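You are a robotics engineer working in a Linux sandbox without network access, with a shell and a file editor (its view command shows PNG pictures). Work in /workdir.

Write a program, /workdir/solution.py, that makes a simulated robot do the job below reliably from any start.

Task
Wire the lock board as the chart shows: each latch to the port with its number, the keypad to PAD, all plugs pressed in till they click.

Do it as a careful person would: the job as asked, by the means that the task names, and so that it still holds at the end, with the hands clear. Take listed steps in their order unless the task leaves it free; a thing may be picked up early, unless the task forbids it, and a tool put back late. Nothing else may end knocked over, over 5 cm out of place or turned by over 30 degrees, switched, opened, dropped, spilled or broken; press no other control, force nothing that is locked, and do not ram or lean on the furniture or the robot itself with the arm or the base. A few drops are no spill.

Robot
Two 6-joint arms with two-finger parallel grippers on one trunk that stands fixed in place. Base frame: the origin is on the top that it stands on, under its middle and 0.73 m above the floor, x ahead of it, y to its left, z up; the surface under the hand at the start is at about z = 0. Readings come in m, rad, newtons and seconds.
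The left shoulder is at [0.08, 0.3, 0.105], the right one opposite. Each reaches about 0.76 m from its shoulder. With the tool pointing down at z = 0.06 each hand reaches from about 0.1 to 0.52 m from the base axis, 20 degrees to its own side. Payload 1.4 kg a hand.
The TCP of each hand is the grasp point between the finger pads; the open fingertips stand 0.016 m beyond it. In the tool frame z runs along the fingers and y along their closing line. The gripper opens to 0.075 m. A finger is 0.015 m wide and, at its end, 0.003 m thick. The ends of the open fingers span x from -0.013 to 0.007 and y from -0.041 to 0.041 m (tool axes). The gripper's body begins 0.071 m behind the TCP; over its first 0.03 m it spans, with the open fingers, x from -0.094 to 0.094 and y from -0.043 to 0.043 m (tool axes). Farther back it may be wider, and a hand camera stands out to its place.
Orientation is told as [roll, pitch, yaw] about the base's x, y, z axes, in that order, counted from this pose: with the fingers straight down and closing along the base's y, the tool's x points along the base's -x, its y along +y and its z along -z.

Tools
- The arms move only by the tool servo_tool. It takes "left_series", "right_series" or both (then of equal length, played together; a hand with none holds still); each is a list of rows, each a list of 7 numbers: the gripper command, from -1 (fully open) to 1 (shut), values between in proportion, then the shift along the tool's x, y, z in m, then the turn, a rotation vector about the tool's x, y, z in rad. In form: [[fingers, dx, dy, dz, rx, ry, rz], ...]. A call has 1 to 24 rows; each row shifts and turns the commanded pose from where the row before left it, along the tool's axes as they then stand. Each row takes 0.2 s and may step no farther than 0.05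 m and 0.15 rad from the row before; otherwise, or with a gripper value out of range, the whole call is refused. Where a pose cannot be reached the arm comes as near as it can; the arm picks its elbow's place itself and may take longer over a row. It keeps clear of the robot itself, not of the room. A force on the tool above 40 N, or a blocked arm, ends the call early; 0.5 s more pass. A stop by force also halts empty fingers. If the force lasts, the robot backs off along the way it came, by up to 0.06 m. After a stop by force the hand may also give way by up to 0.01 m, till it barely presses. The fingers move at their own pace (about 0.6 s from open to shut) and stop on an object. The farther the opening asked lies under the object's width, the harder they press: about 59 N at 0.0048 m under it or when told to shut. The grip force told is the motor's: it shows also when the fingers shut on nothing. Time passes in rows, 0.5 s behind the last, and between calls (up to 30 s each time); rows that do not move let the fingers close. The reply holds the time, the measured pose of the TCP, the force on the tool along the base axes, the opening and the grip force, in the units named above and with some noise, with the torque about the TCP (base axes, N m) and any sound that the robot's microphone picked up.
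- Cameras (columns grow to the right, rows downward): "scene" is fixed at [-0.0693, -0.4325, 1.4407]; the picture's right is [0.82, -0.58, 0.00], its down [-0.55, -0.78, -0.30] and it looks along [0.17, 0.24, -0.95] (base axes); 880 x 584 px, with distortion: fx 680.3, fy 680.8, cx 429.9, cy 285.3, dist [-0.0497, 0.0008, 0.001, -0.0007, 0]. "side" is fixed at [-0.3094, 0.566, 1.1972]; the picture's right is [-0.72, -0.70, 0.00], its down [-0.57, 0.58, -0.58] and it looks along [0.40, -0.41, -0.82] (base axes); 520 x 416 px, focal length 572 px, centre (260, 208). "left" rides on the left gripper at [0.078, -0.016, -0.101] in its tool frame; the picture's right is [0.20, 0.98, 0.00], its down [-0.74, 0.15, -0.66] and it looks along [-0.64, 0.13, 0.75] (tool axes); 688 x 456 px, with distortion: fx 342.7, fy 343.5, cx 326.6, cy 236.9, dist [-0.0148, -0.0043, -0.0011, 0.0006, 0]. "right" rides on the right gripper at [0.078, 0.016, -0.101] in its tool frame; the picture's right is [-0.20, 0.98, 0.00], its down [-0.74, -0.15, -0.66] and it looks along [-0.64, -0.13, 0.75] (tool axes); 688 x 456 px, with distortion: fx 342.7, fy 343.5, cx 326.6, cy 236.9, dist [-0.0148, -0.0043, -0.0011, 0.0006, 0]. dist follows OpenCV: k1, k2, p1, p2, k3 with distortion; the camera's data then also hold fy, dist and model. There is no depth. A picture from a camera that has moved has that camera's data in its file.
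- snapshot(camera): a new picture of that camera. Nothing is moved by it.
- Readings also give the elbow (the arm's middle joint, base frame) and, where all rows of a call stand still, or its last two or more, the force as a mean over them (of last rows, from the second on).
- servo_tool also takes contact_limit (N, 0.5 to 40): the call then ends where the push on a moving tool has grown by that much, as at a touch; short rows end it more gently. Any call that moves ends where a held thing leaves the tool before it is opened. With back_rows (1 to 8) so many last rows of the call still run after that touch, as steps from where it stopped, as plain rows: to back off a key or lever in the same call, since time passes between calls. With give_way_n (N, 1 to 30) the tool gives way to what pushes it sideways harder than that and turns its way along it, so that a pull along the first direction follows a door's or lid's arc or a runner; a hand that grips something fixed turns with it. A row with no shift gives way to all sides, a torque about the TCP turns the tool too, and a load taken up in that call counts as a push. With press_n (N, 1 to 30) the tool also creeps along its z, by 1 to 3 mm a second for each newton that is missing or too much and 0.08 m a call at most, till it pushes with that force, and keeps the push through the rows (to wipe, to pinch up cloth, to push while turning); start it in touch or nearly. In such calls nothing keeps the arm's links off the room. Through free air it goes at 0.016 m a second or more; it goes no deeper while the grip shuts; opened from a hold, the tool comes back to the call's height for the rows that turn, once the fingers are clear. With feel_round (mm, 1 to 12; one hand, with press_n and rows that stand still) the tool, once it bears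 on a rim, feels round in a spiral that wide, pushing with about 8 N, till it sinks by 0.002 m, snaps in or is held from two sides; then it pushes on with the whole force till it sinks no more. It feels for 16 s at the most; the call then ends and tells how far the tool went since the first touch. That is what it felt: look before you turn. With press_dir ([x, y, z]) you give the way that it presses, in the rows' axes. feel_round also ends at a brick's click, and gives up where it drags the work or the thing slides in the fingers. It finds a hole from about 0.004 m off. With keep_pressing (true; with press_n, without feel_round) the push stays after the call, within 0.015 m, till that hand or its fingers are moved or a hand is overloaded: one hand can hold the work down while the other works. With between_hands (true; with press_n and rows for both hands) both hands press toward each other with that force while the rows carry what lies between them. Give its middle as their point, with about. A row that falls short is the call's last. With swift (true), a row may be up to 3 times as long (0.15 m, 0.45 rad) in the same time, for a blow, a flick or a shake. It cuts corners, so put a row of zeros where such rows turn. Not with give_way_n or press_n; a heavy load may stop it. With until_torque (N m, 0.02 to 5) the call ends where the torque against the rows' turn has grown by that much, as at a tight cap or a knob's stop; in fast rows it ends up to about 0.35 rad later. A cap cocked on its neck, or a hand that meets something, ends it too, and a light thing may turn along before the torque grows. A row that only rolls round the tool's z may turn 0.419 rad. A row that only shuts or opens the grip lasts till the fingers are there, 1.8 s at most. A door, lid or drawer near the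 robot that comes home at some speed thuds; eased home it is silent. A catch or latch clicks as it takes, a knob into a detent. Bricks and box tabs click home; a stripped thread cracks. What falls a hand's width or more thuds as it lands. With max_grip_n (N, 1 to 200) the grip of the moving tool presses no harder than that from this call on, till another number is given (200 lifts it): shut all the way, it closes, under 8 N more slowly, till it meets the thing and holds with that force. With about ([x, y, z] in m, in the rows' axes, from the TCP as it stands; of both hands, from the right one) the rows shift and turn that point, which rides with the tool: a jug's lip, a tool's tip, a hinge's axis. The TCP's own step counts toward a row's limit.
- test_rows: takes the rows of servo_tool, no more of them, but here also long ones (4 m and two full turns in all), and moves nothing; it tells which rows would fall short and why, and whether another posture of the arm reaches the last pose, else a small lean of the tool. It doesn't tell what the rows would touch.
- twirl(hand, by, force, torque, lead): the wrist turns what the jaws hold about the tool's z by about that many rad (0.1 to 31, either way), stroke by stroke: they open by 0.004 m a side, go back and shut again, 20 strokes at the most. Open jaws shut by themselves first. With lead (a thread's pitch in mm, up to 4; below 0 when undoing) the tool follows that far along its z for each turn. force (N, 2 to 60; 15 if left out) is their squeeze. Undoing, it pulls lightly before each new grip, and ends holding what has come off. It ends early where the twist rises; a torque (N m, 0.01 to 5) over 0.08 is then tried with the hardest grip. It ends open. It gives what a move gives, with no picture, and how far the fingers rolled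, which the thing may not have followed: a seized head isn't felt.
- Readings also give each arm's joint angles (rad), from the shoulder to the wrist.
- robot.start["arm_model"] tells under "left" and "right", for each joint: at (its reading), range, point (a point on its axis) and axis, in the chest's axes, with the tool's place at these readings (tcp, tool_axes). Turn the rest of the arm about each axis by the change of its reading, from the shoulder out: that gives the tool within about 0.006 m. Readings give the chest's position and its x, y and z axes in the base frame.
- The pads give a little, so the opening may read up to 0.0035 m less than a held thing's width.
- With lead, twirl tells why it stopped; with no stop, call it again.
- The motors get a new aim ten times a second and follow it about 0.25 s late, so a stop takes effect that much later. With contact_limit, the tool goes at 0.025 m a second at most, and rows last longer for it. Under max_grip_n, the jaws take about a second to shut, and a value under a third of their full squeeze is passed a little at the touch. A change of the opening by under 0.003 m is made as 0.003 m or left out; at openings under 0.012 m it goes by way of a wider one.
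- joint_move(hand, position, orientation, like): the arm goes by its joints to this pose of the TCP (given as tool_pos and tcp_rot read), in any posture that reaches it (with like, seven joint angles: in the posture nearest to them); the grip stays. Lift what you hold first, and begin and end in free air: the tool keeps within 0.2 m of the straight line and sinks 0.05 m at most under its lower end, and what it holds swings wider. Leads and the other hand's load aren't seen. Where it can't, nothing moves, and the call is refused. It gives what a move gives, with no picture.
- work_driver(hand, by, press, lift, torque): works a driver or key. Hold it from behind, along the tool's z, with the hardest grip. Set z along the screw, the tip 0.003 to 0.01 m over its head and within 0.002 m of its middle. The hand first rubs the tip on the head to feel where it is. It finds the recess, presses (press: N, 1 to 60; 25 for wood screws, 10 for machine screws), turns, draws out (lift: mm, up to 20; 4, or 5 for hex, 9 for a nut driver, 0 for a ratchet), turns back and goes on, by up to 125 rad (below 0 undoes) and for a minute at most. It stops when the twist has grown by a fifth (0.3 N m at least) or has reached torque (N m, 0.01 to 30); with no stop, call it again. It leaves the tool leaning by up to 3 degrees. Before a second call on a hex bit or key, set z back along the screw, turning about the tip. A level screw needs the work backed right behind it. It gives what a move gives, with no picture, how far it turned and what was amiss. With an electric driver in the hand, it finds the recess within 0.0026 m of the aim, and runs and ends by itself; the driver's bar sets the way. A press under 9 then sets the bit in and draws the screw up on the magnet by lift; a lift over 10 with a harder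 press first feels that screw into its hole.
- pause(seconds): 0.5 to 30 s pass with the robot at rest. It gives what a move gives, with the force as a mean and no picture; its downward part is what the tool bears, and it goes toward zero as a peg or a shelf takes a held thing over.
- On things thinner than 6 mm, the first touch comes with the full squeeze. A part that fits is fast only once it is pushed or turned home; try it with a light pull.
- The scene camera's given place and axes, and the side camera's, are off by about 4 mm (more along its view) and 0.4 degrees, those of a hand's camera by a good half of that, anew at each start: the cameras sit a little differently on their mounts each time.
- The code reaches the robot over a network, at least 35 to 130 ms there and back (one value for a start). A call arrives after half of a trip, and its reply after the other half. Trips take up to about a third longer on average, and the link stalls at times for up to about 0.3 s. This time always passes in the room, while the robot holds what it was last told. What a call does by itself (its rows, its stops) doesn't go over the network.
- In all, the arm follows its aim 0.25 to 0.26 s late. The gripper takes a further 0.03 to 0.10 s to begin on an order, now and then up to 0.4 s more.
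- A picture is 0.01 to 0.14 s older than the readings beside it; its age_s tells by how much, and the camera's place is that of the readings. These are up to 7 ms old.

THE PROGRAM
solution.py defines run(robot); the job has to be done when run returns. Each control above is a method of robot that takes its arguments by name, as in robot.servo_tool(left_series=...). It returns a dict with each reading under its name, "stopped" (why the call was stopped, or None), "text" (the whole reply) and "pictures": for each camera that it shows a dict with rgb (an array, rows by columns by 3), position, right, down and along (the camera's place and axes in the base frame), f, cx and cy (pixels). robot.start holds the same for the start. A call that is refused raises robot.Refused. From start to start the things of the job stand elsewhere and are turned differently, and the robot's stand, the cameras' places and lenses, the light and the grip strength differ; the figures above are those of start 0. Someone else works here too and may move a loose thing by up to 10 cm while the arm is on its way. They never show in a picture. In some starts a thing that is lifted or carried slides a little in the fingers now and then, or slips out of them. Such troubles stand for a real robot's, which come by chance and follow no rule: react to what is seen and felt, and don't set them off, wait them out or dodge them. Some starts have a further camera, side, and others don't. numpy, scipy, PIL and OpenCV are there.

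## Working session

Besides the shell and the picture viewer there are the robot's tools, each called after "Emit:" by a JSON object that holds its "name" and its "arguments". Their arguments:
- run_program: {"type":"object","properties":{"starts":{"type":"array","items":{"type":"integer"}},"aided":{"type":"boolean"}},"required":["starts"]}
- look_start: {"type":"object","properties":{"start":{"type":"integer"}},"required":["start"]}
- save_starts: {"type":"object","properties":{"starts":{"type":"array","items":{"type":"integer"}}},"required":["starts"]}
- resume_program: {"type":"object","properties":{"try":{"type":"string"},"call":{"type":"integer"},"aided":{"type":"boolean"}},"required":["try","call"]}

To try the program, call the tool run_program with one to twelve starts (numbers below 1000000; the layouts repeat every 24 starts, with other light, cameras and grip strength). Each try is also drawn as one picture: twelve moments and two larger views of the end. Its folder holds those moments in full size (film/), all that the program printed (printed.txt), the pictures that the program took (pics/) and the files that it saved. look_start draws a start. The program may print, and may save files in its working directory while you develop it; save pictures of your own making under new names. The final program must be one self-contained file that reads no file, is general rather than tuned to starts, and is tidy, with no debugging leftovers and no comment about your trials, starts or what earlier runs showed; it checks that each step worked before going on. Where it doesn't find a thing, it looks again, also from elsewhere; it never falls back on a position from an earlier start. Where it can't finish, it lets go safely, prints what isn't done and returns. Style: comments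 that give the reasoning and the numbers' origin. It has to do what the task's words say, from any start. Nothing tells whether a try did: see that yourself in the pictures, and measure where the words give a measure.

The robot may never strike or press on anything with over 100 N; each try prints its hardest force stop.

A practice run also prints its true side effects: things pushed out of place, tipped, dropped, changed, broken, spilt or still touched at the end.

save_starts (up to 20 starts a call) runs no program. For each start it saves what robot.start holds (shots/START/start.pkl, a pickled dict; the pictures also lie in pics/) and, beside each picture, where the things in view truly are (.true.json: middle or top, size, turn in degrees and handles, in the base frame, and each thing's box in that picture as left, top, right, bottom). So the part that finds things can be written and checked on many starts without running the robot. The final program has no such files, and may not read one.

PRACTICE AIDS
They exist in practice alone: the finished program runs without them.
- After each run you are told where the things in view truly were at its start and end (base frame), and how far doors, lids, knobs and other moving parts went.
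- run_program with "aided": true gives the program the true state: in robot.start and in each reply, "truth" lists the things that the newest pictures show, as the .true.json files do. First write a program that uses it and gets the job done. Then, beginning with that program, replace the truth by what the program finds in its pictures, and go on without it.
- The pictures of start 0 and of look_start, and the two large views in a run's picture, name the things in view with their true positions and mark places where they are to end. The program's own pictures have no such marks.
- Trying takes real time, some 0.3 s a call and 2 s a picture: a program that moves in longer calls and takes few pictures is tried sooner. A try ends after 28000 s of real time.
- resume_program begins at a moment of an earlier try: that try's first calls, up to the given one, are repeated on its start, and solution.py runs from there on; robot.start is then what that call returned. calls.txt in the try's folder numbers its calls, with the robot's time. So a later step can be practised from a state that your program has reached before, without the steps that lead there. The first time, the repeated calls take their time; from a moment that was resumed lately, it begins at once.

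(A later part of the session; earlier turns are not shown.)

View /workdir/dev/t.png

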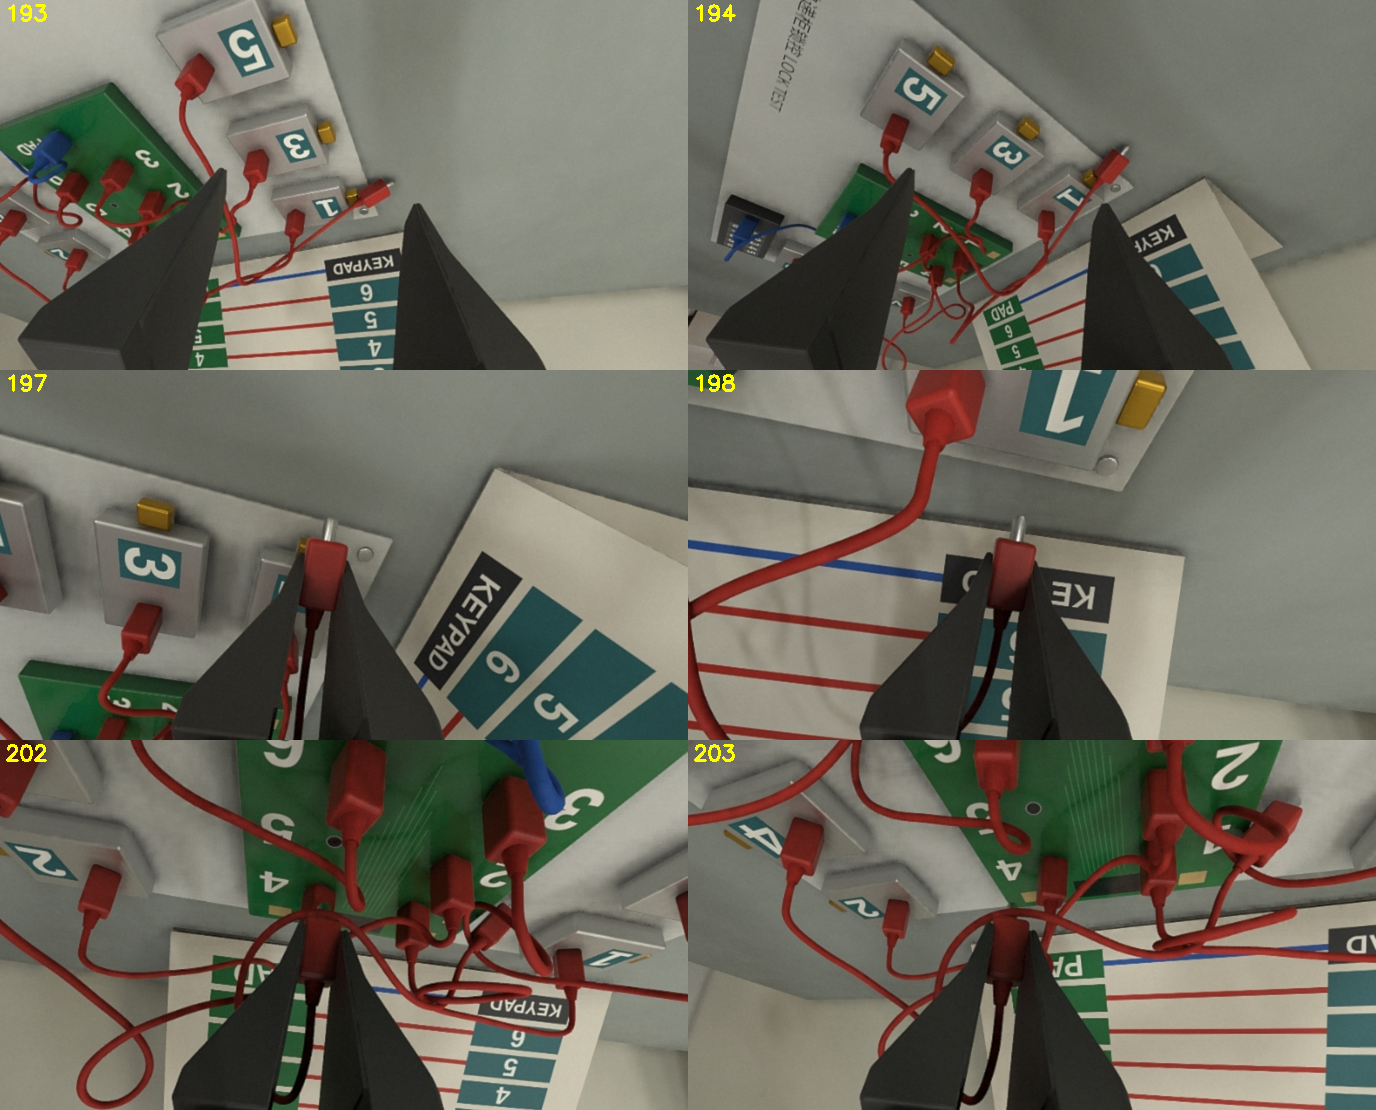

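```bash
cd /workdir; wc -l src/*.py; cat src/70_job.py
```

```text
   153 src/10_base.py
   288 src/20_plate.py
   296 src/30_plug.py
    70 src/33_cord.py
    60 src/35_fingers.py
   256 src/40_arm.py
   237 src/50_room.py
   182 src/60_plan.py
   666 src/70_job.py
    10 src/90_run.py
  2218 total
# ---------------------------------------------------------------------------
# The job
# ---------------------------------------------------------------------------

HIGH, LOW = 0.16, 0.10          # the TCP's height on its way: over the cords, or with a lead that is tied
SURE = 0.6                      # the share of a plug's outline that has to agree; a cord reaches 0.57
HARD = 13                       # the cost from which a way to a socket is better avoided; 8 is usual
TRIES, PRESSES = 12, 3          # for each socket: to get a plug in, and to press a raised one down
RAISED = 0.0012                 # the least rise that a look tells from none; it is good to 0.4 mm
LIGHT_GRIP = 1.5                # N: holds a plug, yet lets 2 to 4 N at its nose turn it


def off_ray(view, through, point):
    """How far a point lies from the line of sight through another."""
    return norm(np.cross(point - view.t, through - view.t)) / norm(through - view.t)


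def among(place, places):
    return any(norm(place - other) < 0.015 for other in places)


def around(*places):
    return np.vstack([place + ring(0.035, 0)[::2] for place in places])


class Job:
    def __init__(self, robot):
        self.robot = robot
        self.arms = {hand: Arm(robot, hand) for hand in SIDE}
        self.room = None
        self.active = None          # the arm that is away from its rest
        self.spots = []             # where the scene camera sees red or blue that no hand has looked at
        self.spares = []            # the unused leads' plugs, as they lay when the last lead was taken
        self.taken_from = None      # the pose at which the plug in the hand was taken
        self.sighted = set()        # the hands that have found themselves by the plate
        self.tries = dict.fromkeys(SOCKETS, 0)
        self.laid_out = set()       # the sockets for which a free end has been laid out
        self.raised = {}            # by socket, how far plugs were last seen to stand over their homes
        self.presses = dict.fromkeys(SOCKETS, 0)

    # -- getting about

    def prepare(self):
        """Find the plate, the chart and the leads. The arms hide one part at the start and another at rest."""
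        pictures = self.robot.start["pictures"]
        views = [View(pictures["scene"])]
        match = search_plate(views[0])
        if match[0] < PLATE_MATCH and "side" in pictures:
            match = max(match, search_plate(View(pictures["side"])), key=first)
        self.room = Room(match[1], self.arms)
        for arm in sorted(self.arms.values(), key=lambda arm: -self.room.route(arm, self.room.rest(arm), HIGH)[1]):
            self.park(arm)
        views.append(self.overview())
        match = max(match, search_plate(views[1]), key=first)
        for y, arm in itertools.product((0.2, 0.0), self.arms.values()):
            if match[0] < PLATE_MATCH:
                _, pose, _ = self.room.viewpoint(arm, around(np.array([0.35, y * SIDE[arm.hand], 0.0])))
                self.travel(arm, pose, HIGH)
                match = max(match, search_plate(arm.picture()), key=first)
                self.park(arm)
        if match[0] < PLATE_MATCH:
            raise Setback("the lock board is not in sight")
        self.room.plate = match[1]
        self.room.chart = find_chart(views, self.room.plate)
        self.spots = [spot for view in views for spot in self.spots_in(view)]

    def overview(self):
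        return View(self.robot.snapshot(camera="scene")["pictures"]["scene"])

    def spots_in(self, view):
        """Kind and place of whatever is red or blue and as thick as a plug, 4 to 14 pixels from afar."""
        spots = []
        for kind in SHAPE:
            depth = cv2.distanceTransform((view.colour(kind) > 0).astype(np.uint8), cv2.DIST_L2, 5)
            rows, cols = np.nonzero((depth >= cv2.dilate(depth, np.ones((5, 5)))) & (depth > 1.9) & (depth < 7))
            if len(rows):
                rays = view.rays(np.c_[cols, rows])
                places = view.t + rays * (0.007 - view.t[2]) / rays[:, 2:]
                spots += [(kind, place) for place in places if self.room.on_bench(place)]
        return spots

    def travel(self, arm, pose, height):
        goal = arm.joints_for(*pose)
        arm.check_reach([goal])
        self.go(arm, goal, height)
        # 35 mm short means a pull of 10 N, as by a cord that has caught on something.
        if norm(arm.pose[0] - pose[0]) > 0.035:
            raise Setback(f"something holds the {arm.hand} hand back")

    def go(self, arm, goal, height):
        joints, gap = self.room.route(arm, goal, height)
        if gap < 0:
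            # No lean clears that line, so go by way of the rest, where the arm is drawn in.
            between = self.room.rest(arm)
            between[0] = arm.q[0]
            arm.through(self.room.route(arm, between, height)[0])
            joints, _ = self.room.route(arm, goal, height)
        arm.through(joints)

    def park(self, arm):
        arm.open_to(FULL_OPENING)
        self.go(arm, self.room.rest(arm), HIGH)

    def use(self, arm):
        """Only one arm is out at a time. Before its first work it finds itself by the plate."""
        if self.active not in (None, arm):
            self.park(self.active)
        self.active = arm
        earlier = []
        while arm.hand not in self.sighted:
            _, pose, ray = self.room.viewpoint(arm, around(self.room.plate.point(-20, 50 * SIDE[arm.hand])), earlier)
            if pose is None or len(earlier) > 4:
                raise Setback(f"the {arm.hand} hand does not see the plate")
            earlier.append(ray)
            self.travel(arm, pose, HIGH)
            if arm.sight_plate(arm.picture(), self.room.plate):
                self.sighted.add(arm.hand)

    def look(self, arm):
        view = arm.picture()
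        arm.sight_plate(view, self.room.plate)
        return view

    # -- finding plugs

    def look_at(self, points, earlier, steep=1.0):
        """A picture of those points by the hand that gets there best, from a new side."""
        options = [(*self.room.viewpoint(arm, points, earlier, steep), arm) for arm in self.arms.values()]
        _, pose, ray, arm = min(options, key=lambda option: option[0] + 1.5 * (option[3] is not self.active))
        if pose is None:
            return None
        planned_blind = arm.hand not in self.sighted
        self.use(arm)
        if planned_blind:
            return self.look_at(points, earlier, steep)
        earlier.append(ray)
        arm.open_to(FULL_OPENING)
        self.travel(arm, pose, HIGH)
        return self.look(arm)

    def loose_in(self, view, kind, centre, radius, height=0.012):
        """The plugs near `centre` that are in no socket."""
        def wanted(place):
            return norm(place - centre) < radius and all(
                off_ray(view, place, other.place) > 0.009 for other in self.room.seated.values() if other.kind == kind)

        return [plug for plug in plugs_in(view, kind, wanted, self.room.ground_at, height)
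                if plug.quality > SURE and -0.015 < plug.place[2] < 0.1 and self.room.on_bench(plug.place)
                and not self.room.seems_seated(plug)]

    def remember(self, view, kind, centre, radius):
        """Bring the list of loose plugs up to date for the part of the bench that the view shows well."""
        def shown(place):
            return (norm(place - centre) < radius and norm(place - view.t) < 0.42
                    and view.shows(place + 0.02 * CORNERS * [1, 1, 0]).all())

        def better(new):
            """A partly hidden plug may seem to stand on end; then an earlier, clearer fit counts."""
            same = [old for old in self.room.loose if old.kind == kind and off_ray(view, new.place, old.place) < 0.01]
            return new if new.flat else copy.copy(max([new, *same], key=lambda plug: plug.quality))

        found = [better(new) for new in self.loose_in(view, kind, centre, radius)]
        self.room.loose = [old for old in self.room.loose if old.kind != kind or not shown(old.place)
                           and all(norm(old.place - new.place) > 0.025 for new in found)] + found
        self.spots = [(colour, place) for colour, place in self.spots if colour != kind or not shown(place)]

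    def best_of(self, plugs, socket):
        """Cost, Planner and Grasp: the cheapest way to get one of the plugs into the socket."""
        plate, best = self.room.plate, (np.inf, None, None)
        hole = plate.point(*SOCKETS[socket])
        for plug in sorted(plugs, key=lambda plug: norm(plug.place - hole)):
            # A plug that is left behind near the chart tends to be dragged against it.
            left = max([plate.local(other.place)[0] - 75 for other in plugs if are_mates(plug, other)] + [0])
            for arm in self.arms.values():
                extra = 12 * norm(plug.place - hole) + 0.06 * left + 0.5 * (arm is not self.active)
                planner = Planner(self.room, arm, plug.kind, socket, plug.place)
                cost, grasp = planner.grasp(plug, best[0] - extra)
                best = min(best, (cost + extra, planner, grasp), key=first)
        return best

    def find_spare(self, kind, socket):
        """Planner and Grasp for the best plug of an unused lead."""
        plate, hole = self.room.plate, self.room.plate.point(*SOCKETS[socket])
        side = np.sign(SOCKETS[socket][1])
        beside = [plate.point(x, s * y, -11) for s in (side, -side) for y in (290, 460) for x in (-200, 0)]
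        earlier = []
        for search in range(2 + len(beside)):
            if search == 1:
                self.rest()
                self.spots = self.spots_in(self.overview())
            while True:
                spots = [place for colour, place in self.spots
                         if colour == kind and (search > 0 or plate.local(place)[1] * side > 0)]
                if not spots:
                    break
                near = min(spots, key=lambda place: norm(place - hole))
                group = [place for place in spots if norm(place - near) < 0.2]
                target = (np.min(group, 0) + np.max(group, 0)) / 2
                view = self.look_at(np.array(group), [])
                self.spots = [spot for spot in self.spots if spot[1] is not near]
                if view:
                    self.remember(view, kind, target, 0.3)
            view = self.look_at(around(beside[search - 2]), earlier) if search > 1 else None
            if view:
                self.remember(view, kind, beside[search - 2], 0.3)
            best = self.best_of([plug for plug in self.room.loose if plug.kind == kind], socket)
            if best[1]:
                return best[1:]
        raise Setback(f"no {kind} lead is in reach for {socket}")

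    def follow_cord(self, anchor):
        """The free plug on the cord of a seated one; None unless that is sure, as all red leads look alike."""
        def near(place):
            return norm(place - anchor.place) < 0.34

        room, kind, stale = self.room, anchor.kind, list(self.room.loose)
        spares = [plug.place for plug in self.spares if plug.kind == kind and near(plug.place)]
        begun = sum((a in room.seated) != (b in room.seated) for colour, a, b in WIRING if colour == kind)
        # The free end has trailed along from where the lead lay, and mostly ends within 0.2 m.
        back = (anchor.source - anchor.place) * [1, 1, 0]
        points = around(anchor.place, anchor.place + 0.04 * UP + 0.06 * anchor.trail,
                        anchor.place * [1, 1, 0] + back * 0.18 / max(norm(back), 0.18))
        views, earlier, verdicts = [], [], []
        for looks in range(6):
            view = self.look_at(points, earlier)
            if view:
                views = views[-2:] + [view]
                self.remember(view, kind, anchor.place, 0.36)
            if len(views) < 2:
                continue
            # Unused leads lie where they lay, or were moved whole. Rivals are the plugs that may pass
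            # for the end all the same: unused ones that are gone from their places, and other free ends.
            plugs = [plug for plug in room.loose if plug.kind == kind and near(plug.place)]
            ends = [plug for plug in plugs
                    if not among(plug.place, spares) and not any(are_mates(plug, other) for other in plugs)]
            rivals = begun - 1 + sum(not among(place, [plug.place for plug in plugs]) for place in spares)
            # The right end mostly misfits by 0.3 to 1. Where cords cross, so may a wrong one; so with
            # rivals about, looks from several sides have to agree.
            cord, misfits = trace_cord(views, room.plate, anchor, ends)
            fitting = [end for end, misfit in zip(ends, misfits) if misfit < 1.2]
            if len(fitting) == 1:
                verdicts.append(fitting[0].place)
                needed = 3 if len(ends) <= rivals else 2 if len(ends) > 1 else 1
                if sum(among(place, verdicts[-1:]) for place in verdicts) >= needed:
                    return fitting[0]
            # Where much of the cord is hidden, the trace fails. But if all unused plugs are seen
            # in their places, the one other plug is the end.
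            unsure = [place for place in spares if not among(place, [new.place for new in plugs if new not in stale])]
            unsure += [place for colour, place in self.spots if colour == kind and near(place)]
            if len(ends) == begun == 1 and ends[0] not in stale and not unsure:
                return ends[0]
            if fitting or ends and looks % 2:
                points = around(anchor.place, *[end.place for end in ends], *([] if fitting else unsure))
            else:
                points = around(anchor.place, *cord[13::12] * [1, 1, 0])
        return None

    def track(self, view, plug):
        """The same plug in a new picture."""
        if plug in self.room.seated.values():
            return plug
        others = [other.place for other in self.room.loose if other is not plug]
        seen = [either_side(view, refine_plug(view, plug.kind, plug.pose, plug.flat, plug.ground))]
        if seen[0].quality < 0.78:
            seen += [new for new in self.loose_in(view, plug.kind, plug.place, 0.06, plug.place[2] - plug.ground)
                     if all(norm(new.place - other) > min(0.015, norm(new.place - plug.place)) for other in others)]
        new = max(seen, key=lambda new: new.quality - 4 * norm(new.place - plug.place))
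        self.room.loose = [other for other in self.room.loose if other is not plug]
        if new.quality < 0.5 or self.room.seems_seated(new):
            raise Setback("the plug is no longer where it was")
< truncated lines 283-395 >
... np.radians(25)))
            start, (p, R) = turn.pose(held, aim, 0.004), turn.pose(aim, aim)
            arm.move(shifted(start, 0.016 * UP), start, step=0.012, max_grip_n=LIGHT_GRIP)
            arm.settle(start, held.tip, 0.002, 2)
            arm.bear([turn.pose(held, aim), (p, R)], held.tip, force * turn.way)
            # By how much the hand has fallen short tells what force was lacking.
            force += SPRING * (p + R @ held.tip - arm.at(held.tip)) @ turn.way
            # The wall hides the plug's front, so the look is taken over it.
            clear = shifted(arm.pose, -0.003 * turn.way)
            arm.move(clear, shifted(clear, 0.018 * UP))
            held = self.see_held(arm, turned(held, (held.angle + 2 * aim.angle) / 3), 0.004, 0.35)
        arm.move(shifted(arm.pose, 0.012 * UP), max_grip_n=200)
        return held

    def gauged(self, arm, held):
        """The plug that stands on the board's level, seen anew if it shows well.

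        A picture tells the line of sight to it well but its distance only to 1.5 mm. Weighed
        against the arm's 0.7 mm in height, a tip that seems 1 mm too high is 1 mm farther off.
        """
        _, held = max(self.glance(arm, held), (0.45, held), key=first)
        sight, down = (held.place - arm.mount[1]) / norm(held.place - arm.mount[1]), -arm.pose[1][2]
        high = np.clip(arm.at(held.tip)[2] - TOP, -0.006, 0.006)
        return held.at(held.place + high * (sight + (1 - sight @ down) * down), held.angle)

    def enter(self, arm, held, facing, hole, aside):
        """Stand the plug beside the socket, then on it, each time corrected by the last miss.

        Gives the plug as held once its tip has sunk into the socket's mouth, else None.
        """
        pose = upright_pose(held, facing, hole + aside)
        landing, above = arm.joints_for(*pose), arm.joints_for(*shifted(pose, 0.014 * UP))
        arm.check_reach([landing, above])
        descent = landing - above
        arm.land(landing, descent, held.tip)
        held, aim = self.gauged(arm, held), hole
        # What is left in doubt is mostly the distance from the camera, so the search runs that way.
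        search = iter([(-2.5, 0), (2.5, 0), (0, 2.2), (0, -2.2), (-4.5, 0), (4.5, 0)] * 2)
        for attempt in range(9):
            goal = arm.joints_for(*upright_pose(held, facing, np.r_[aim[:2], arm.at(held.tip)[2]]))
            arm.check_reach([goal])
            landing = landing + goal - arm.q
            arm.land(landing, descent, held.tip)
            self.look(arm)
            tip = arm.at(held.tip)
            if tip[2] < TOP - 0.0009 and norm((tip - hole)[:2]) < 0.006:
                return held
            if norm((tip - aim)[:2]) < 0.0013:
                aim = hole + rot_z(facing)[:, :2] @ next(search) / 1000
        return None

    def push(self, arm, held, facing, hole):
        """Push the plug home in steps of force; tells whether it clicked."""
        clicks, shape = arm.heard.count("snap"), SHAPE[held.kind]
        home = upright_pose(held, facing, hole - (shape.tip - shape.half[2]) * UP)
        # A plug snaps in at 15 to 22 N; from about 27 N on it slides in the fingers.
        for force in (18, 26):
            # The jolt of the click may set off the stop at 40 N, which does no harm.
            with contextlib.suppress(Setback):
                arm.bear([home], held.tip, -force * UP, 6)
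            if arm.heard.count("snap") > clicks:
                break
        arm.relax()
        return arm.heard.count("snap") > clicks

    def insert(self, arm, socket, held, facing, height):
        hole = self.room.plate.point(*SOCKETS[socket])
        # The flat to touch lies clear of the socket: beside a round one, along a blue one, off the keys.
        aside = 0.009 * heading(facing + np.pi / 2) if held.kind == "red" else 0.014 * self.room.plate.R[:, 0]
        self.travel(arm, upright_pose(held, facing, hole + aside + 0.03 * UP), height)
        for side in (1, -1, 1):
            held = self.see_held(arm, held)
            entered = self.enter(arm, held, facing, hole, side * aside)
            if entered and self.push(arm, entered, facing, hole):
                return
            arm.move(shifted(arm.pose, 0.02 * UP), step=0.005)
        raise Setback(f"the plug does not click into {socket}")

    def release(self, arm):
        arm.open_to(RELEASE_OPENING)
        for _ in range(3):
            arm.wait(2, max_grip_n=200)
            if arm.opening > 0.022:
                break
        self.taken_from = None
        arm.move(shifted(arm.pose, 0.02 * UP), backed(shifted(arm.pose, 0.02 * UP), 0.025), step=0.015)
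        # A cord may be looped round the fingers. It slips off as they rise, but not once they are wide open.
        arm.through([self.room.raised(arm, HIGH - 0.02)])

    def end_cost(self, kind, place, hole, socket):
        """The cost of bringing a free end into `socket` that has trailed to `place` from the plug in `hole`."""
        x, y, _ = place - hole
        return self.best_of([Plug(kind, lying(*place[:2], np.arctan2(y, x), place[2] + 0.007))], socket)[0]

    def trails_badly(self, planner, socket):
        """Whether a lead from afar would leave its free end hard to take; that trails 0.15 to 0.2 m behind."""
        back = (planner.source - planner.hole) * [1, 1, 0]
        return norm(back) > 0.25 and any(
            self.end_cost(planner.kind, planner.hole * [1, 1, 0] + far * back / norm(back), planner.hole, socket) > HARD
            for far in (0.15, 0.2))

    def laying(self, planner, socket):
        """A good place to let the free end down for `socket`, and the joint angles that do so; or None."""
        (places, clear), hole, options = self.room.open_ground(), planner.hole, []
        goal, far = self.room.plate.point(*SOCKETS[socket]), np.linalg.norm((places - hole)[:, :2], axis=1)
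        # The plug comes down within about 40 mm of the aim. A cord that gets caught on its way pulls plugs out.
        detours = np.array([self.room.detour(hole + 0.013 * UP, place, goal + 0.013 * UP) for place in places])
        worth = np.minimum(clear, 0.05) - detours / 2
        worth[(far < 0.11) | (far > 0.19)] = -1
        for _ in range(8):
            k = worth.argmax()
            # The lead hangs 0.27 m long: it passes over the other cords from 0.39 m and lies down from 0.25 m.
            joints = self.room.hanging(planner.arm, places[k], (0.39, 0.32, 0.25))
            if joints:
                cost = min(self.end_cost(planner.kind, places[k], hole, socket), 20) - 150 * worth[k]
                options.append((cost, places[k], joints))
            worth[np.linalg.norm(places - places[k], axis=1) < 0.05] = -1
        return min(options, key=first)[1:] if options else None

    def lay_out(self, tied, socket):
        """For a free end out of sight or reach: pull the lead out of `tied`, lay it out and plug it in again."""
        _, planner, grasp = self.best_of([self.room.seated[tied]], tied)
        laying = planner and self.laying(planner, socket)
        if not laying:
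            raise Setback(f"the lead in {tied} can't be laid out")
        self.seat(planner, tied, self.pick(planner, grasp), LOW, laying)

    def connect(self, kind, socket, other):
        """Put a plug into the socket: the free end of the lead in the socket `other`, or else a new lead's."""
        if other in self.room.seated:
            end = self.follow_cord(self.room.seated[other]) if self.tries[socket] % 4 else None
            cost, planner, grasp = self.best_of([end] if end else [], socket)
            # A grasp that barely fits is worth the risk only once the lead has been laid out.
            if cost > (2 * HARD if socket in self.laid_out else HARD):
                self.laid_out.add(socket)
                self.room.loose = [plug for plug in self.room.loose if plug is not end]
                self.lay_out(other, socket)
            else:
                self.seat(planner, socket, self.pick(planner, grasp), LOW)
        else:
            planner, grasp = self.find_spare(kind, socket)
            held = self.pick(planner, grasp)
            self.spares = list(self.room.loose)
            self.seat(planner, socket, held, HIGH, self.trails_badly(planner, other) and self.laying(planner, other))

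    def seat(self, planner, socket, held, height, laying=None):
        """Turn the held plug upright, lay the lead out if that is asked for, and push the plug home."""
        arm, kind = planner.arm, planner.kind
        planner.obstacles = self.room.obstacles(arm)
        for _ in range(3):
            _, turn = planner.way(held)
            if turn:
                held, height = self.turn(planner, turn, height), LOW
        if laying:
            planner.source, joints = laying
        _, facing = planner.insertion(held)
        if facing is None:
            raise Setback("the plug can't be pushed in as it is held")
        if laying:
            self.go(arm, joints[0], 0.39)
            arm.wait(8)                         # till the lead stops swinging
            arm.ramp(joints[1:], [4, 4])
            height = LOW
        self.insert(arm, socket, held, facing, height)
        seated = Plug(kind, (tool_axes(facing), planner.hole + SHAPE[kind].half[2] * UP))
        seated.trail, seated.source = -heading(facing), planner.source
        self.room.seated[socket], self.room.failed, self.taken_from = seated, [], None
        self.release(arm)

    # -- the work as a whole

    def inspect(self):
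        """Look at the seated plugs: strike off those that three looks do not find, and note the raised ones."""
        for arm in self.arms.values():
            arm.heard = ""
        seated, sights = self.room.seated, {socket: [] for socket in self.room.seated}

        def unsure(socket):
            return sum(weight for _, weight in sights[socket]) < 6      # that is 0.4 mm

        self.raised = {}
        for socket in list(seated):
            earlier = []
            while unsure(socket) and len(earlier) < 3:
                near = [plug.place for other, plug in seated.items() if unsure(other)
                        and norm(plug.place - seated[socket].place) < (0.01 if earlier else 0.13)]
                # A rise shows best from the side, but from very low other plugs and cords get in the way.
                view = self.look_at(around(*near), earlier, 0.7)
                if view is None:
                    raise Setback(f"no hand can look at {socket}")
                for other, plug in seated.items():
                    sights[other] += filter(None, [rise_of(view, plug)])
            if not sights[socket]:
                print("The plug has come out of", socket)
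                del seated[socket]
        for socket in seated:
            # The guess before any sight is that the plug is home, give or take 1.5 mm.
            rises, weights = np.array([(0.0, 0.45), *sights[socket]]).T
            if rises @ weights > RAISED * weights.sum():
                self.raised[socket] = rises @ weights / weights.sum()

    def press_home(self, socket):
        """A pull of 9 N at its cord draws a plug up by as much as 4 mm without a sound; 12 N bring it back."""
        _, planner, grasp = self.best_of([self.room.seated[socket]], socket)
        if planner is None:
            raise Setback(f"no hand can take the plug in {socket}")
        if self.presses[socket] == 2:
            # A plug that a press has not brought down pinches a cord, which springs free once it is out.
            self.seat(planner, socket, self.pick(planner, grasp), LOW)
            return
        grasp, pose = self.approach(planner, grasp)
        self.close_on(planner.arm, shifted(pose, self.raised[socket] * UP), True)
        planner.arm.bear([pose], grasp.held.tip, -18 * UP, 6)
        planner.arm.relax()
        self.release(planner.arm)

    def rest(self):
        if self.active:
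            self.park(self.active)
        self.active = None

    def put_back(self):
        """Bring a plug that the hand still holds down to where it was taken."""
        arm, pose, self.taken_from = self.active, self.taken_from, None
        if pose:
            self.spots += [(kind, pose[0]) for kind in SHAPE]
        if pose and arm.opening > 0.005:
            arm.wait(max_grip_n=200)
            self.travel(arm, backed(pose, 0.055), LOW)
            arm.move(backed(pose, 0.02))

    def attempt(self, step, *args):
        """Do a step and tell whether it worked. If not, free the hand, so that the work can go on."""
        try:
            step(*args)
        except Exception as why:
            print("Setback:", why)
            self.recover()
            return False
        return True

    def recover(self):
        if self.active:
            self.room.failed.append(self.active.pose)
            # What was seen of the plugs by the hand may have been wrong, so they are to be seen anew.
            doubted = [plug for plug in self.room.loose if norm(plug.place - self.active.at(GRIP)) < 0.07]
            self.room.loose = [plug for plug in self.room.loose if plug not in doubted]
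            self.spots += [(plug.kind, plug.place) for plug in doubted]
            for step in (self.put_back, lambda: self.release(self.active)):
                with contextlib.suppress(Setback, self.robot.Refused):
                    step()

    def next_step(self):
        """Kind of lead, socket, and the socket for its other end; a begun lead goes first."""
        seated = self.room.seated
        for kind, a, b in sorted(WIRING, key=lambda lead: not any(end in seated for end in lead[1:])):
            # A lead that will not go in by one end is begun by the other.
            for socket, other in sorted(((a, b), (b, a)), key=lambda ends: self.tries[ends[0]] // 4):
                if socket not in seated:
                    return kind, socket, other
        return None

    def work(self):
        """Wire lead after lead until a last look finds all plugs home, or a socket has had its tries."""
        inspected = False
        while True:
            step = self.next_step()
            raised = [socket for socket in self.raised if self.presses[socket] < PRESSES]
            if any("pop" in arm.heard for arm in self.arms.values()) or not step and not inspected:
                if not any(self.attempt(self.inspect) for _ in range(3)):
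                    print("The plugs could not be checked by sight")
                inspected = True
            elif step and self.tries[step[1]] < TRIES:
                self.tries[step[1]] += 1
                self.attempt(self.connect, *step)
                inspected = False
            elif raised and not step:
                for socket in raised:
                    self.presses[socket] += 1
                    self.attempt(self.press_home, socket)
                inspected = False
            else:
                break
        self.attempt(self.rest)
```

```bash
cd /workdir; sed -n 280,398p src/70_job.py; cat src/33_cord.py
```

```text
        arm.open_to(PICK_OPENINGS[0])
        self.travel(arm, backed(grasp.pose(plug), 0.055), HIGH)
        near = 0                                # how many looks were taken from just over the plug
        for looks in range(8):
            plug = self.track(self.look(arm), plug)
            if not looks or not grasp.suits(plug):
                grasp = planner.grasp(plug, near=grasp.axes)[1] or grasp
            if not grasp.suits(plug):
                raise Setback("the plug can't be taken as it lies")
            pose = grasp.pose(plug)
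            turn = norm(rot_vector(arm.pose[1].T @ pose[1]))
            off = norm((pose[1].T @ (arm.at(GRIP) - pose[0]) - GRIP)[:2]) + 0.015 * turn
            if off > (0.016 if near else 0.025) or turn > 0.6:
                arm.move(backed(arm.pose, 0.02))
                self.travel(arm, backed(pose, 0.055), LOW)
                near = 0
            elif near and off < grasp.opening / 2 - 0.0085 + 0.002 * (near - 1):
                return grasp, pose
            else:
                arm.open_to(grasp.opening)
                arm.move(*[backed(pose, by) for by in ((0.018,) if near else (0.03, 0.018))], step=0.012)
                near += 1
        raise Setback("the plug keeps moving")

    def close_on(self, arm, pose, seated):
        """Go the last way down to a plug and shut the fingers on it."""
        arm.move(backed(pose, 0.007), pose, step=0.008)
        arm.settle(pose, GRIP, 0.002, 1)
        miss = pose[0] + pose[1] @ GRIP - arm.at(GRIP)
        if miss @ pose[1][:, 2] > 0.004:
            # A cord under the fingers holds the soft arm off, so it is pressed down with up to 5 N.
            arm.bear([pose], GRIP, min(SPRING, 5 / norm(miss)) * miss)
        # A finger that meets something fixed at full speed strikes it hard; under 8 N they shut slowly.
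        arm.open_to(0)
        for squeeze in (7, 15, 30, 200) if seated else (7, 200):
            arm.wait(max_grip_n=squeeze)
        self.check_grip(arm)

    def pick(self, planner, grasp):
        """Take a plug and lift it, out of its socket if it is in one; gives it as held."""
        arm, room = planner.arm, self.room
        grasp, pose = self.approach(planner, grasp)
        seated = grasp.plug in room.seated.values()
        self.close_on(arm, pose, seated)
        room.loose = [other for other in room.loose
                      if norm(other.place - arm.at(GRIP)) > 0.015 and not are_mates(grasp.plug, other)]
        if seated:
            self.pull_out(arm, grasp, pose)
        self.taken_from = pose
        arm.through([room.raised(arm, pose[0][2] + 0.05)])
        guess = Held(planner.kind, arm.span > 0.0144, grasp.held.place, grasp.held.angle)
        return self.see_held(arm, guess, 0.006, 0.45)

    def pull_out(self, arm, grasp, pose):
        """A plug comes out of its socket at about 9 N, and is heard to."""
        for force in (10, 15):
            arm.bear([shifted(pose, 0.012 * UP)], grasp.held.tip, force * UP, 4)
            if "pop" in arm.heard:
                arm.heard = ""
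                self.room.seated = {socket: plug for socket, plug in self.room.seated.items() if plug is not grasp.plug}
                return
        raise Setback("the plug does not come out")

    @staticmethod
    def check_grip(arm):
        """The body's sides measure 14 and 15 mm; a cord that is caught with it adds more."""
        if not 0.0132 < arm.span < 0.0156:
            raise Setback("the fingers hold no plug by its body")

    def glance(self, arm, guess, shift=0.003, turn=0.2):
        """Quality and pose of the plug in the fingers. A cord that crosses it may suggest a wrong pose,
        so one far from the guess has to fit clearly better."""
        self.check_grip(arm)
        view = self.look(arm).seen_from(arm.mount)
        near = fit_held(view, guess, shift, turn)
        wide = fit_held(view, guess, 0.009, 0.7) if near[0] < 0.6 else near
        return wide if wide[0] > near[0] + 0.1 else near

    def see_held(self, arm, guess, *doubt):
        """The plug in the fingers. If a cord hides it, the hand rises and swivels for another look."""
        quality, held = self.glance(arm, guess, *doubt)
        if quality < 0.55:
            p, R = shifted(arm.pose, 0.025 * UP)
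            arm.move((p, R))
            arm.through([max((arm.joints_for(p, rot_z(by) @ R) for by in (0.5, -0.5)), key=joint_margin)])
            quality, held = max(self.glance(arm, guess, *doubt), (quality, held), key=first)
        if quality < 0.4:
            raise Setback("the plug sits badly in the fingers")
        return held

    def turn(self, planner, turn, height):
        """Turn the plug in the fingers against a wall, step by step; gives it as then held."""
        arm = planner.arm
        self.travel(arm, shifted(turn.pose(turn.held, turn.held, 0.004), 0.022 * UP), height)
        held, force = self.see_held(arm, turn.held), 4.0
        for steps in itertools.count():
            left = turn.sense * (held.angle - turn.angle)
            now, then = (planner.insertion(plug)[0] for plug in (held, turned(held, turn.angle)))
            if left < np.radians(6) or now <= then + turn_risk(held):
                break
            if steps == 7 or force > 10:
                self.room.failed.append(arm.pose)
                break
            aim = turned(held, held.angle - turn.sense * left / np.ceil(left / np.radians(25)))
            start, (p, R) = turn.pose(held, aim, 0.004), turn.pose(aim, aim)
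            arm.move(shifted(start, 0.016 * UP), start, step=0.012, max_grip_n=LIGHT_GRIP)
            arm.settle(start, held.tip, 0.002, 2)
            arm.bear([turn.pose(held, aim), (p, R)], held.tip, force * turn.way)
            # By how much the hand has fallen short tells what force was lacking.
            force += SPRING * (p + R @ held.tip - arm.at(held.tip)) @ turn.way
            # The wall hides the plug's front, so the look is taken over it.
            clear = shifted(arm.pose, -0.003 * turn.way)
            arm.move(clear, shifted(clear, 0.018 * UP))
            held = self.see_held(arm, turned(held, (held.angle + 2 * aim.angle) / 3), 0.004, 0.35)
        arm.move(shifted(arm.pose, 0.012 * UP), max_grip_n=200)
        return held

    def gauged(self, arm, held):
        """The plug that stands on the board's level, seen anew if it shows well.
# ---------------------------------------------------------------------------
# Cords in pictures
# ---------------------------------------------------------------------------

CORD_STEP = 0.006
CORD_STEPS = 49                     # give or take 3: a cord measures 0.3 m from sleeve to sleeve
CORD_ARCH = 0.18                    # so it arches no higher than this


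def cord_end(plug):
    return plug.place + SHAPE[plug.kind].sleeve[:, 2].min() * plug.nose


def cord_misfit(view, kind, plate):
    """What speaks against a cord at given points: 0 on its colour, 3 well off it, 0.6 if they are hidden."""
    # Over the green board a thin cord is washed out, but still a ridge of its hue.
    level = np.log(view.balanced() + 7)
    hue = level[..., 0 if kind == "red" else 2] - level[..., 1]
    ridge = (hue > 0.08) & (cv2.morphologyEx(hue, cv2.MORPH_TOPHAT, np.ones((9, 9))) > 0.35)
    off = cv2.distanceTransform(np.uint8(~ridge & (view.colour(kind) < -0.5)), cv2.DIST_L2, 5)
    high = np.minimum(cv2.GaussianBlur(off, (0, 0), 0.8) ** 2 / 4, 3) - 0.6
    high *= cv2.erode(view.free, np.ones((5, 5)))
    low = high.copy()
    for x, y, a, b in (BOARD_BOX, KEYPAD_BOX, *LATCH_BOX.values()):
        top = view.project(plate.point(x + a * CORNERS[:, 0], y + b * CORNERS[:, 1]))
        cv2.fillConvexPoly(low, np.round(hull(top)).astype(np.int32), 0.0)
    return lambda points: 0.6 + np.where(points[..., 2] < TOP, view.sample(low, points), view.sample(high, points))


def cord_beams(misfits, plug):
    """Follow the cord from `plug` through space by a beam search over its bends.

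    Gives after each step the best paths, their last directions and their costs.
    """
    bends = np.vstack([np.zeros(3), ring(0.13, 0)[::2], ring(0.3, 0), ring(0.5, 0)[::2]])[:, :2]
    paths, ways, costs = cord_end(plug)[None, None], -plug.nose[None], np.zeros(1)
    while True:
        yield paths, ways, costs
        across = np.cross(ways, np.eye(3)[np.abs(ways).argmin(1)])
        across /= np.linalg.norm(across, axis=1, keepdims=True)
        ways = ways[:, None] + bends @ np.stack([across, np.cross(ways, across)], 1)
        ways /= np.linalg.norm(ways, axis=2, keepdims=True)
        points = paths[:, -1:] + CORD_STEP * ways
        astray = points[..., 2] - np.clip(points[..., 2], -0.002, CORD_ARCH)
        costs = costs[:, None] + (bends ** 2).sum(1) / 0.1 + (astray / 0.003) ** 2
        costs += sum(misfit(points) for misfit in misfits) * 2 / len(misfits)
        # Of paths that end alike only the best is kept, so that the beam stays broad.
        order = np.argsort(costs, axis=None)[:12000]
        cells = np.round(np.dstack([points / 0.003, ways / 0.4]).reshape(-1, 6)[order]) @ 997.0 ** np.arange(-1, 5)
        i, j = np.unravel_index(order[np.sort(np.unique(cells, return_index=True)[1])[:1500]], costs.shape)
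        paths, ways, costs = np.hstack([paths[i], points[i, j, None]]), ways[i, j], costs[i, j]


def trace_cord(views, plate, plug, ends):
    """The likeliest course of the cord from `plug`, and for each of `ends` the misfit a step if it leads there.

    A search may lose its cord where another one crosses, so one comes to meet it from each end.
    """
    misfits = [cord_misfit(view, plug.kind, plate) for view in views]
    out, scores = list(itertools.islice(cord_beams(misfits, plug), CORD_STEPS + 1)), []
    for end in ends:
        back, least = list(itertools.islice(cord_beams(misfits, end), 36)), np.inf
        for step in (20, 30, 40, CORD_STEPS):
            paths, ways, costs = out[step - 3]
            for other, against, more in back[CORD_STEPS - step:CORD_STEPS - step + 7:2]:
                joint = cdist(np.c_[paths[:, -1] / 0.004, 2.2 * ways],
                              np.c_[other[:, -1] / 0.004, -2.2 * against], "sqeuclidean")
                least = min(least, (joint + costs[:, None] + more).min())
        scores.append(least / CORD_STEPS)
    return out[-1][0][0], scores
```

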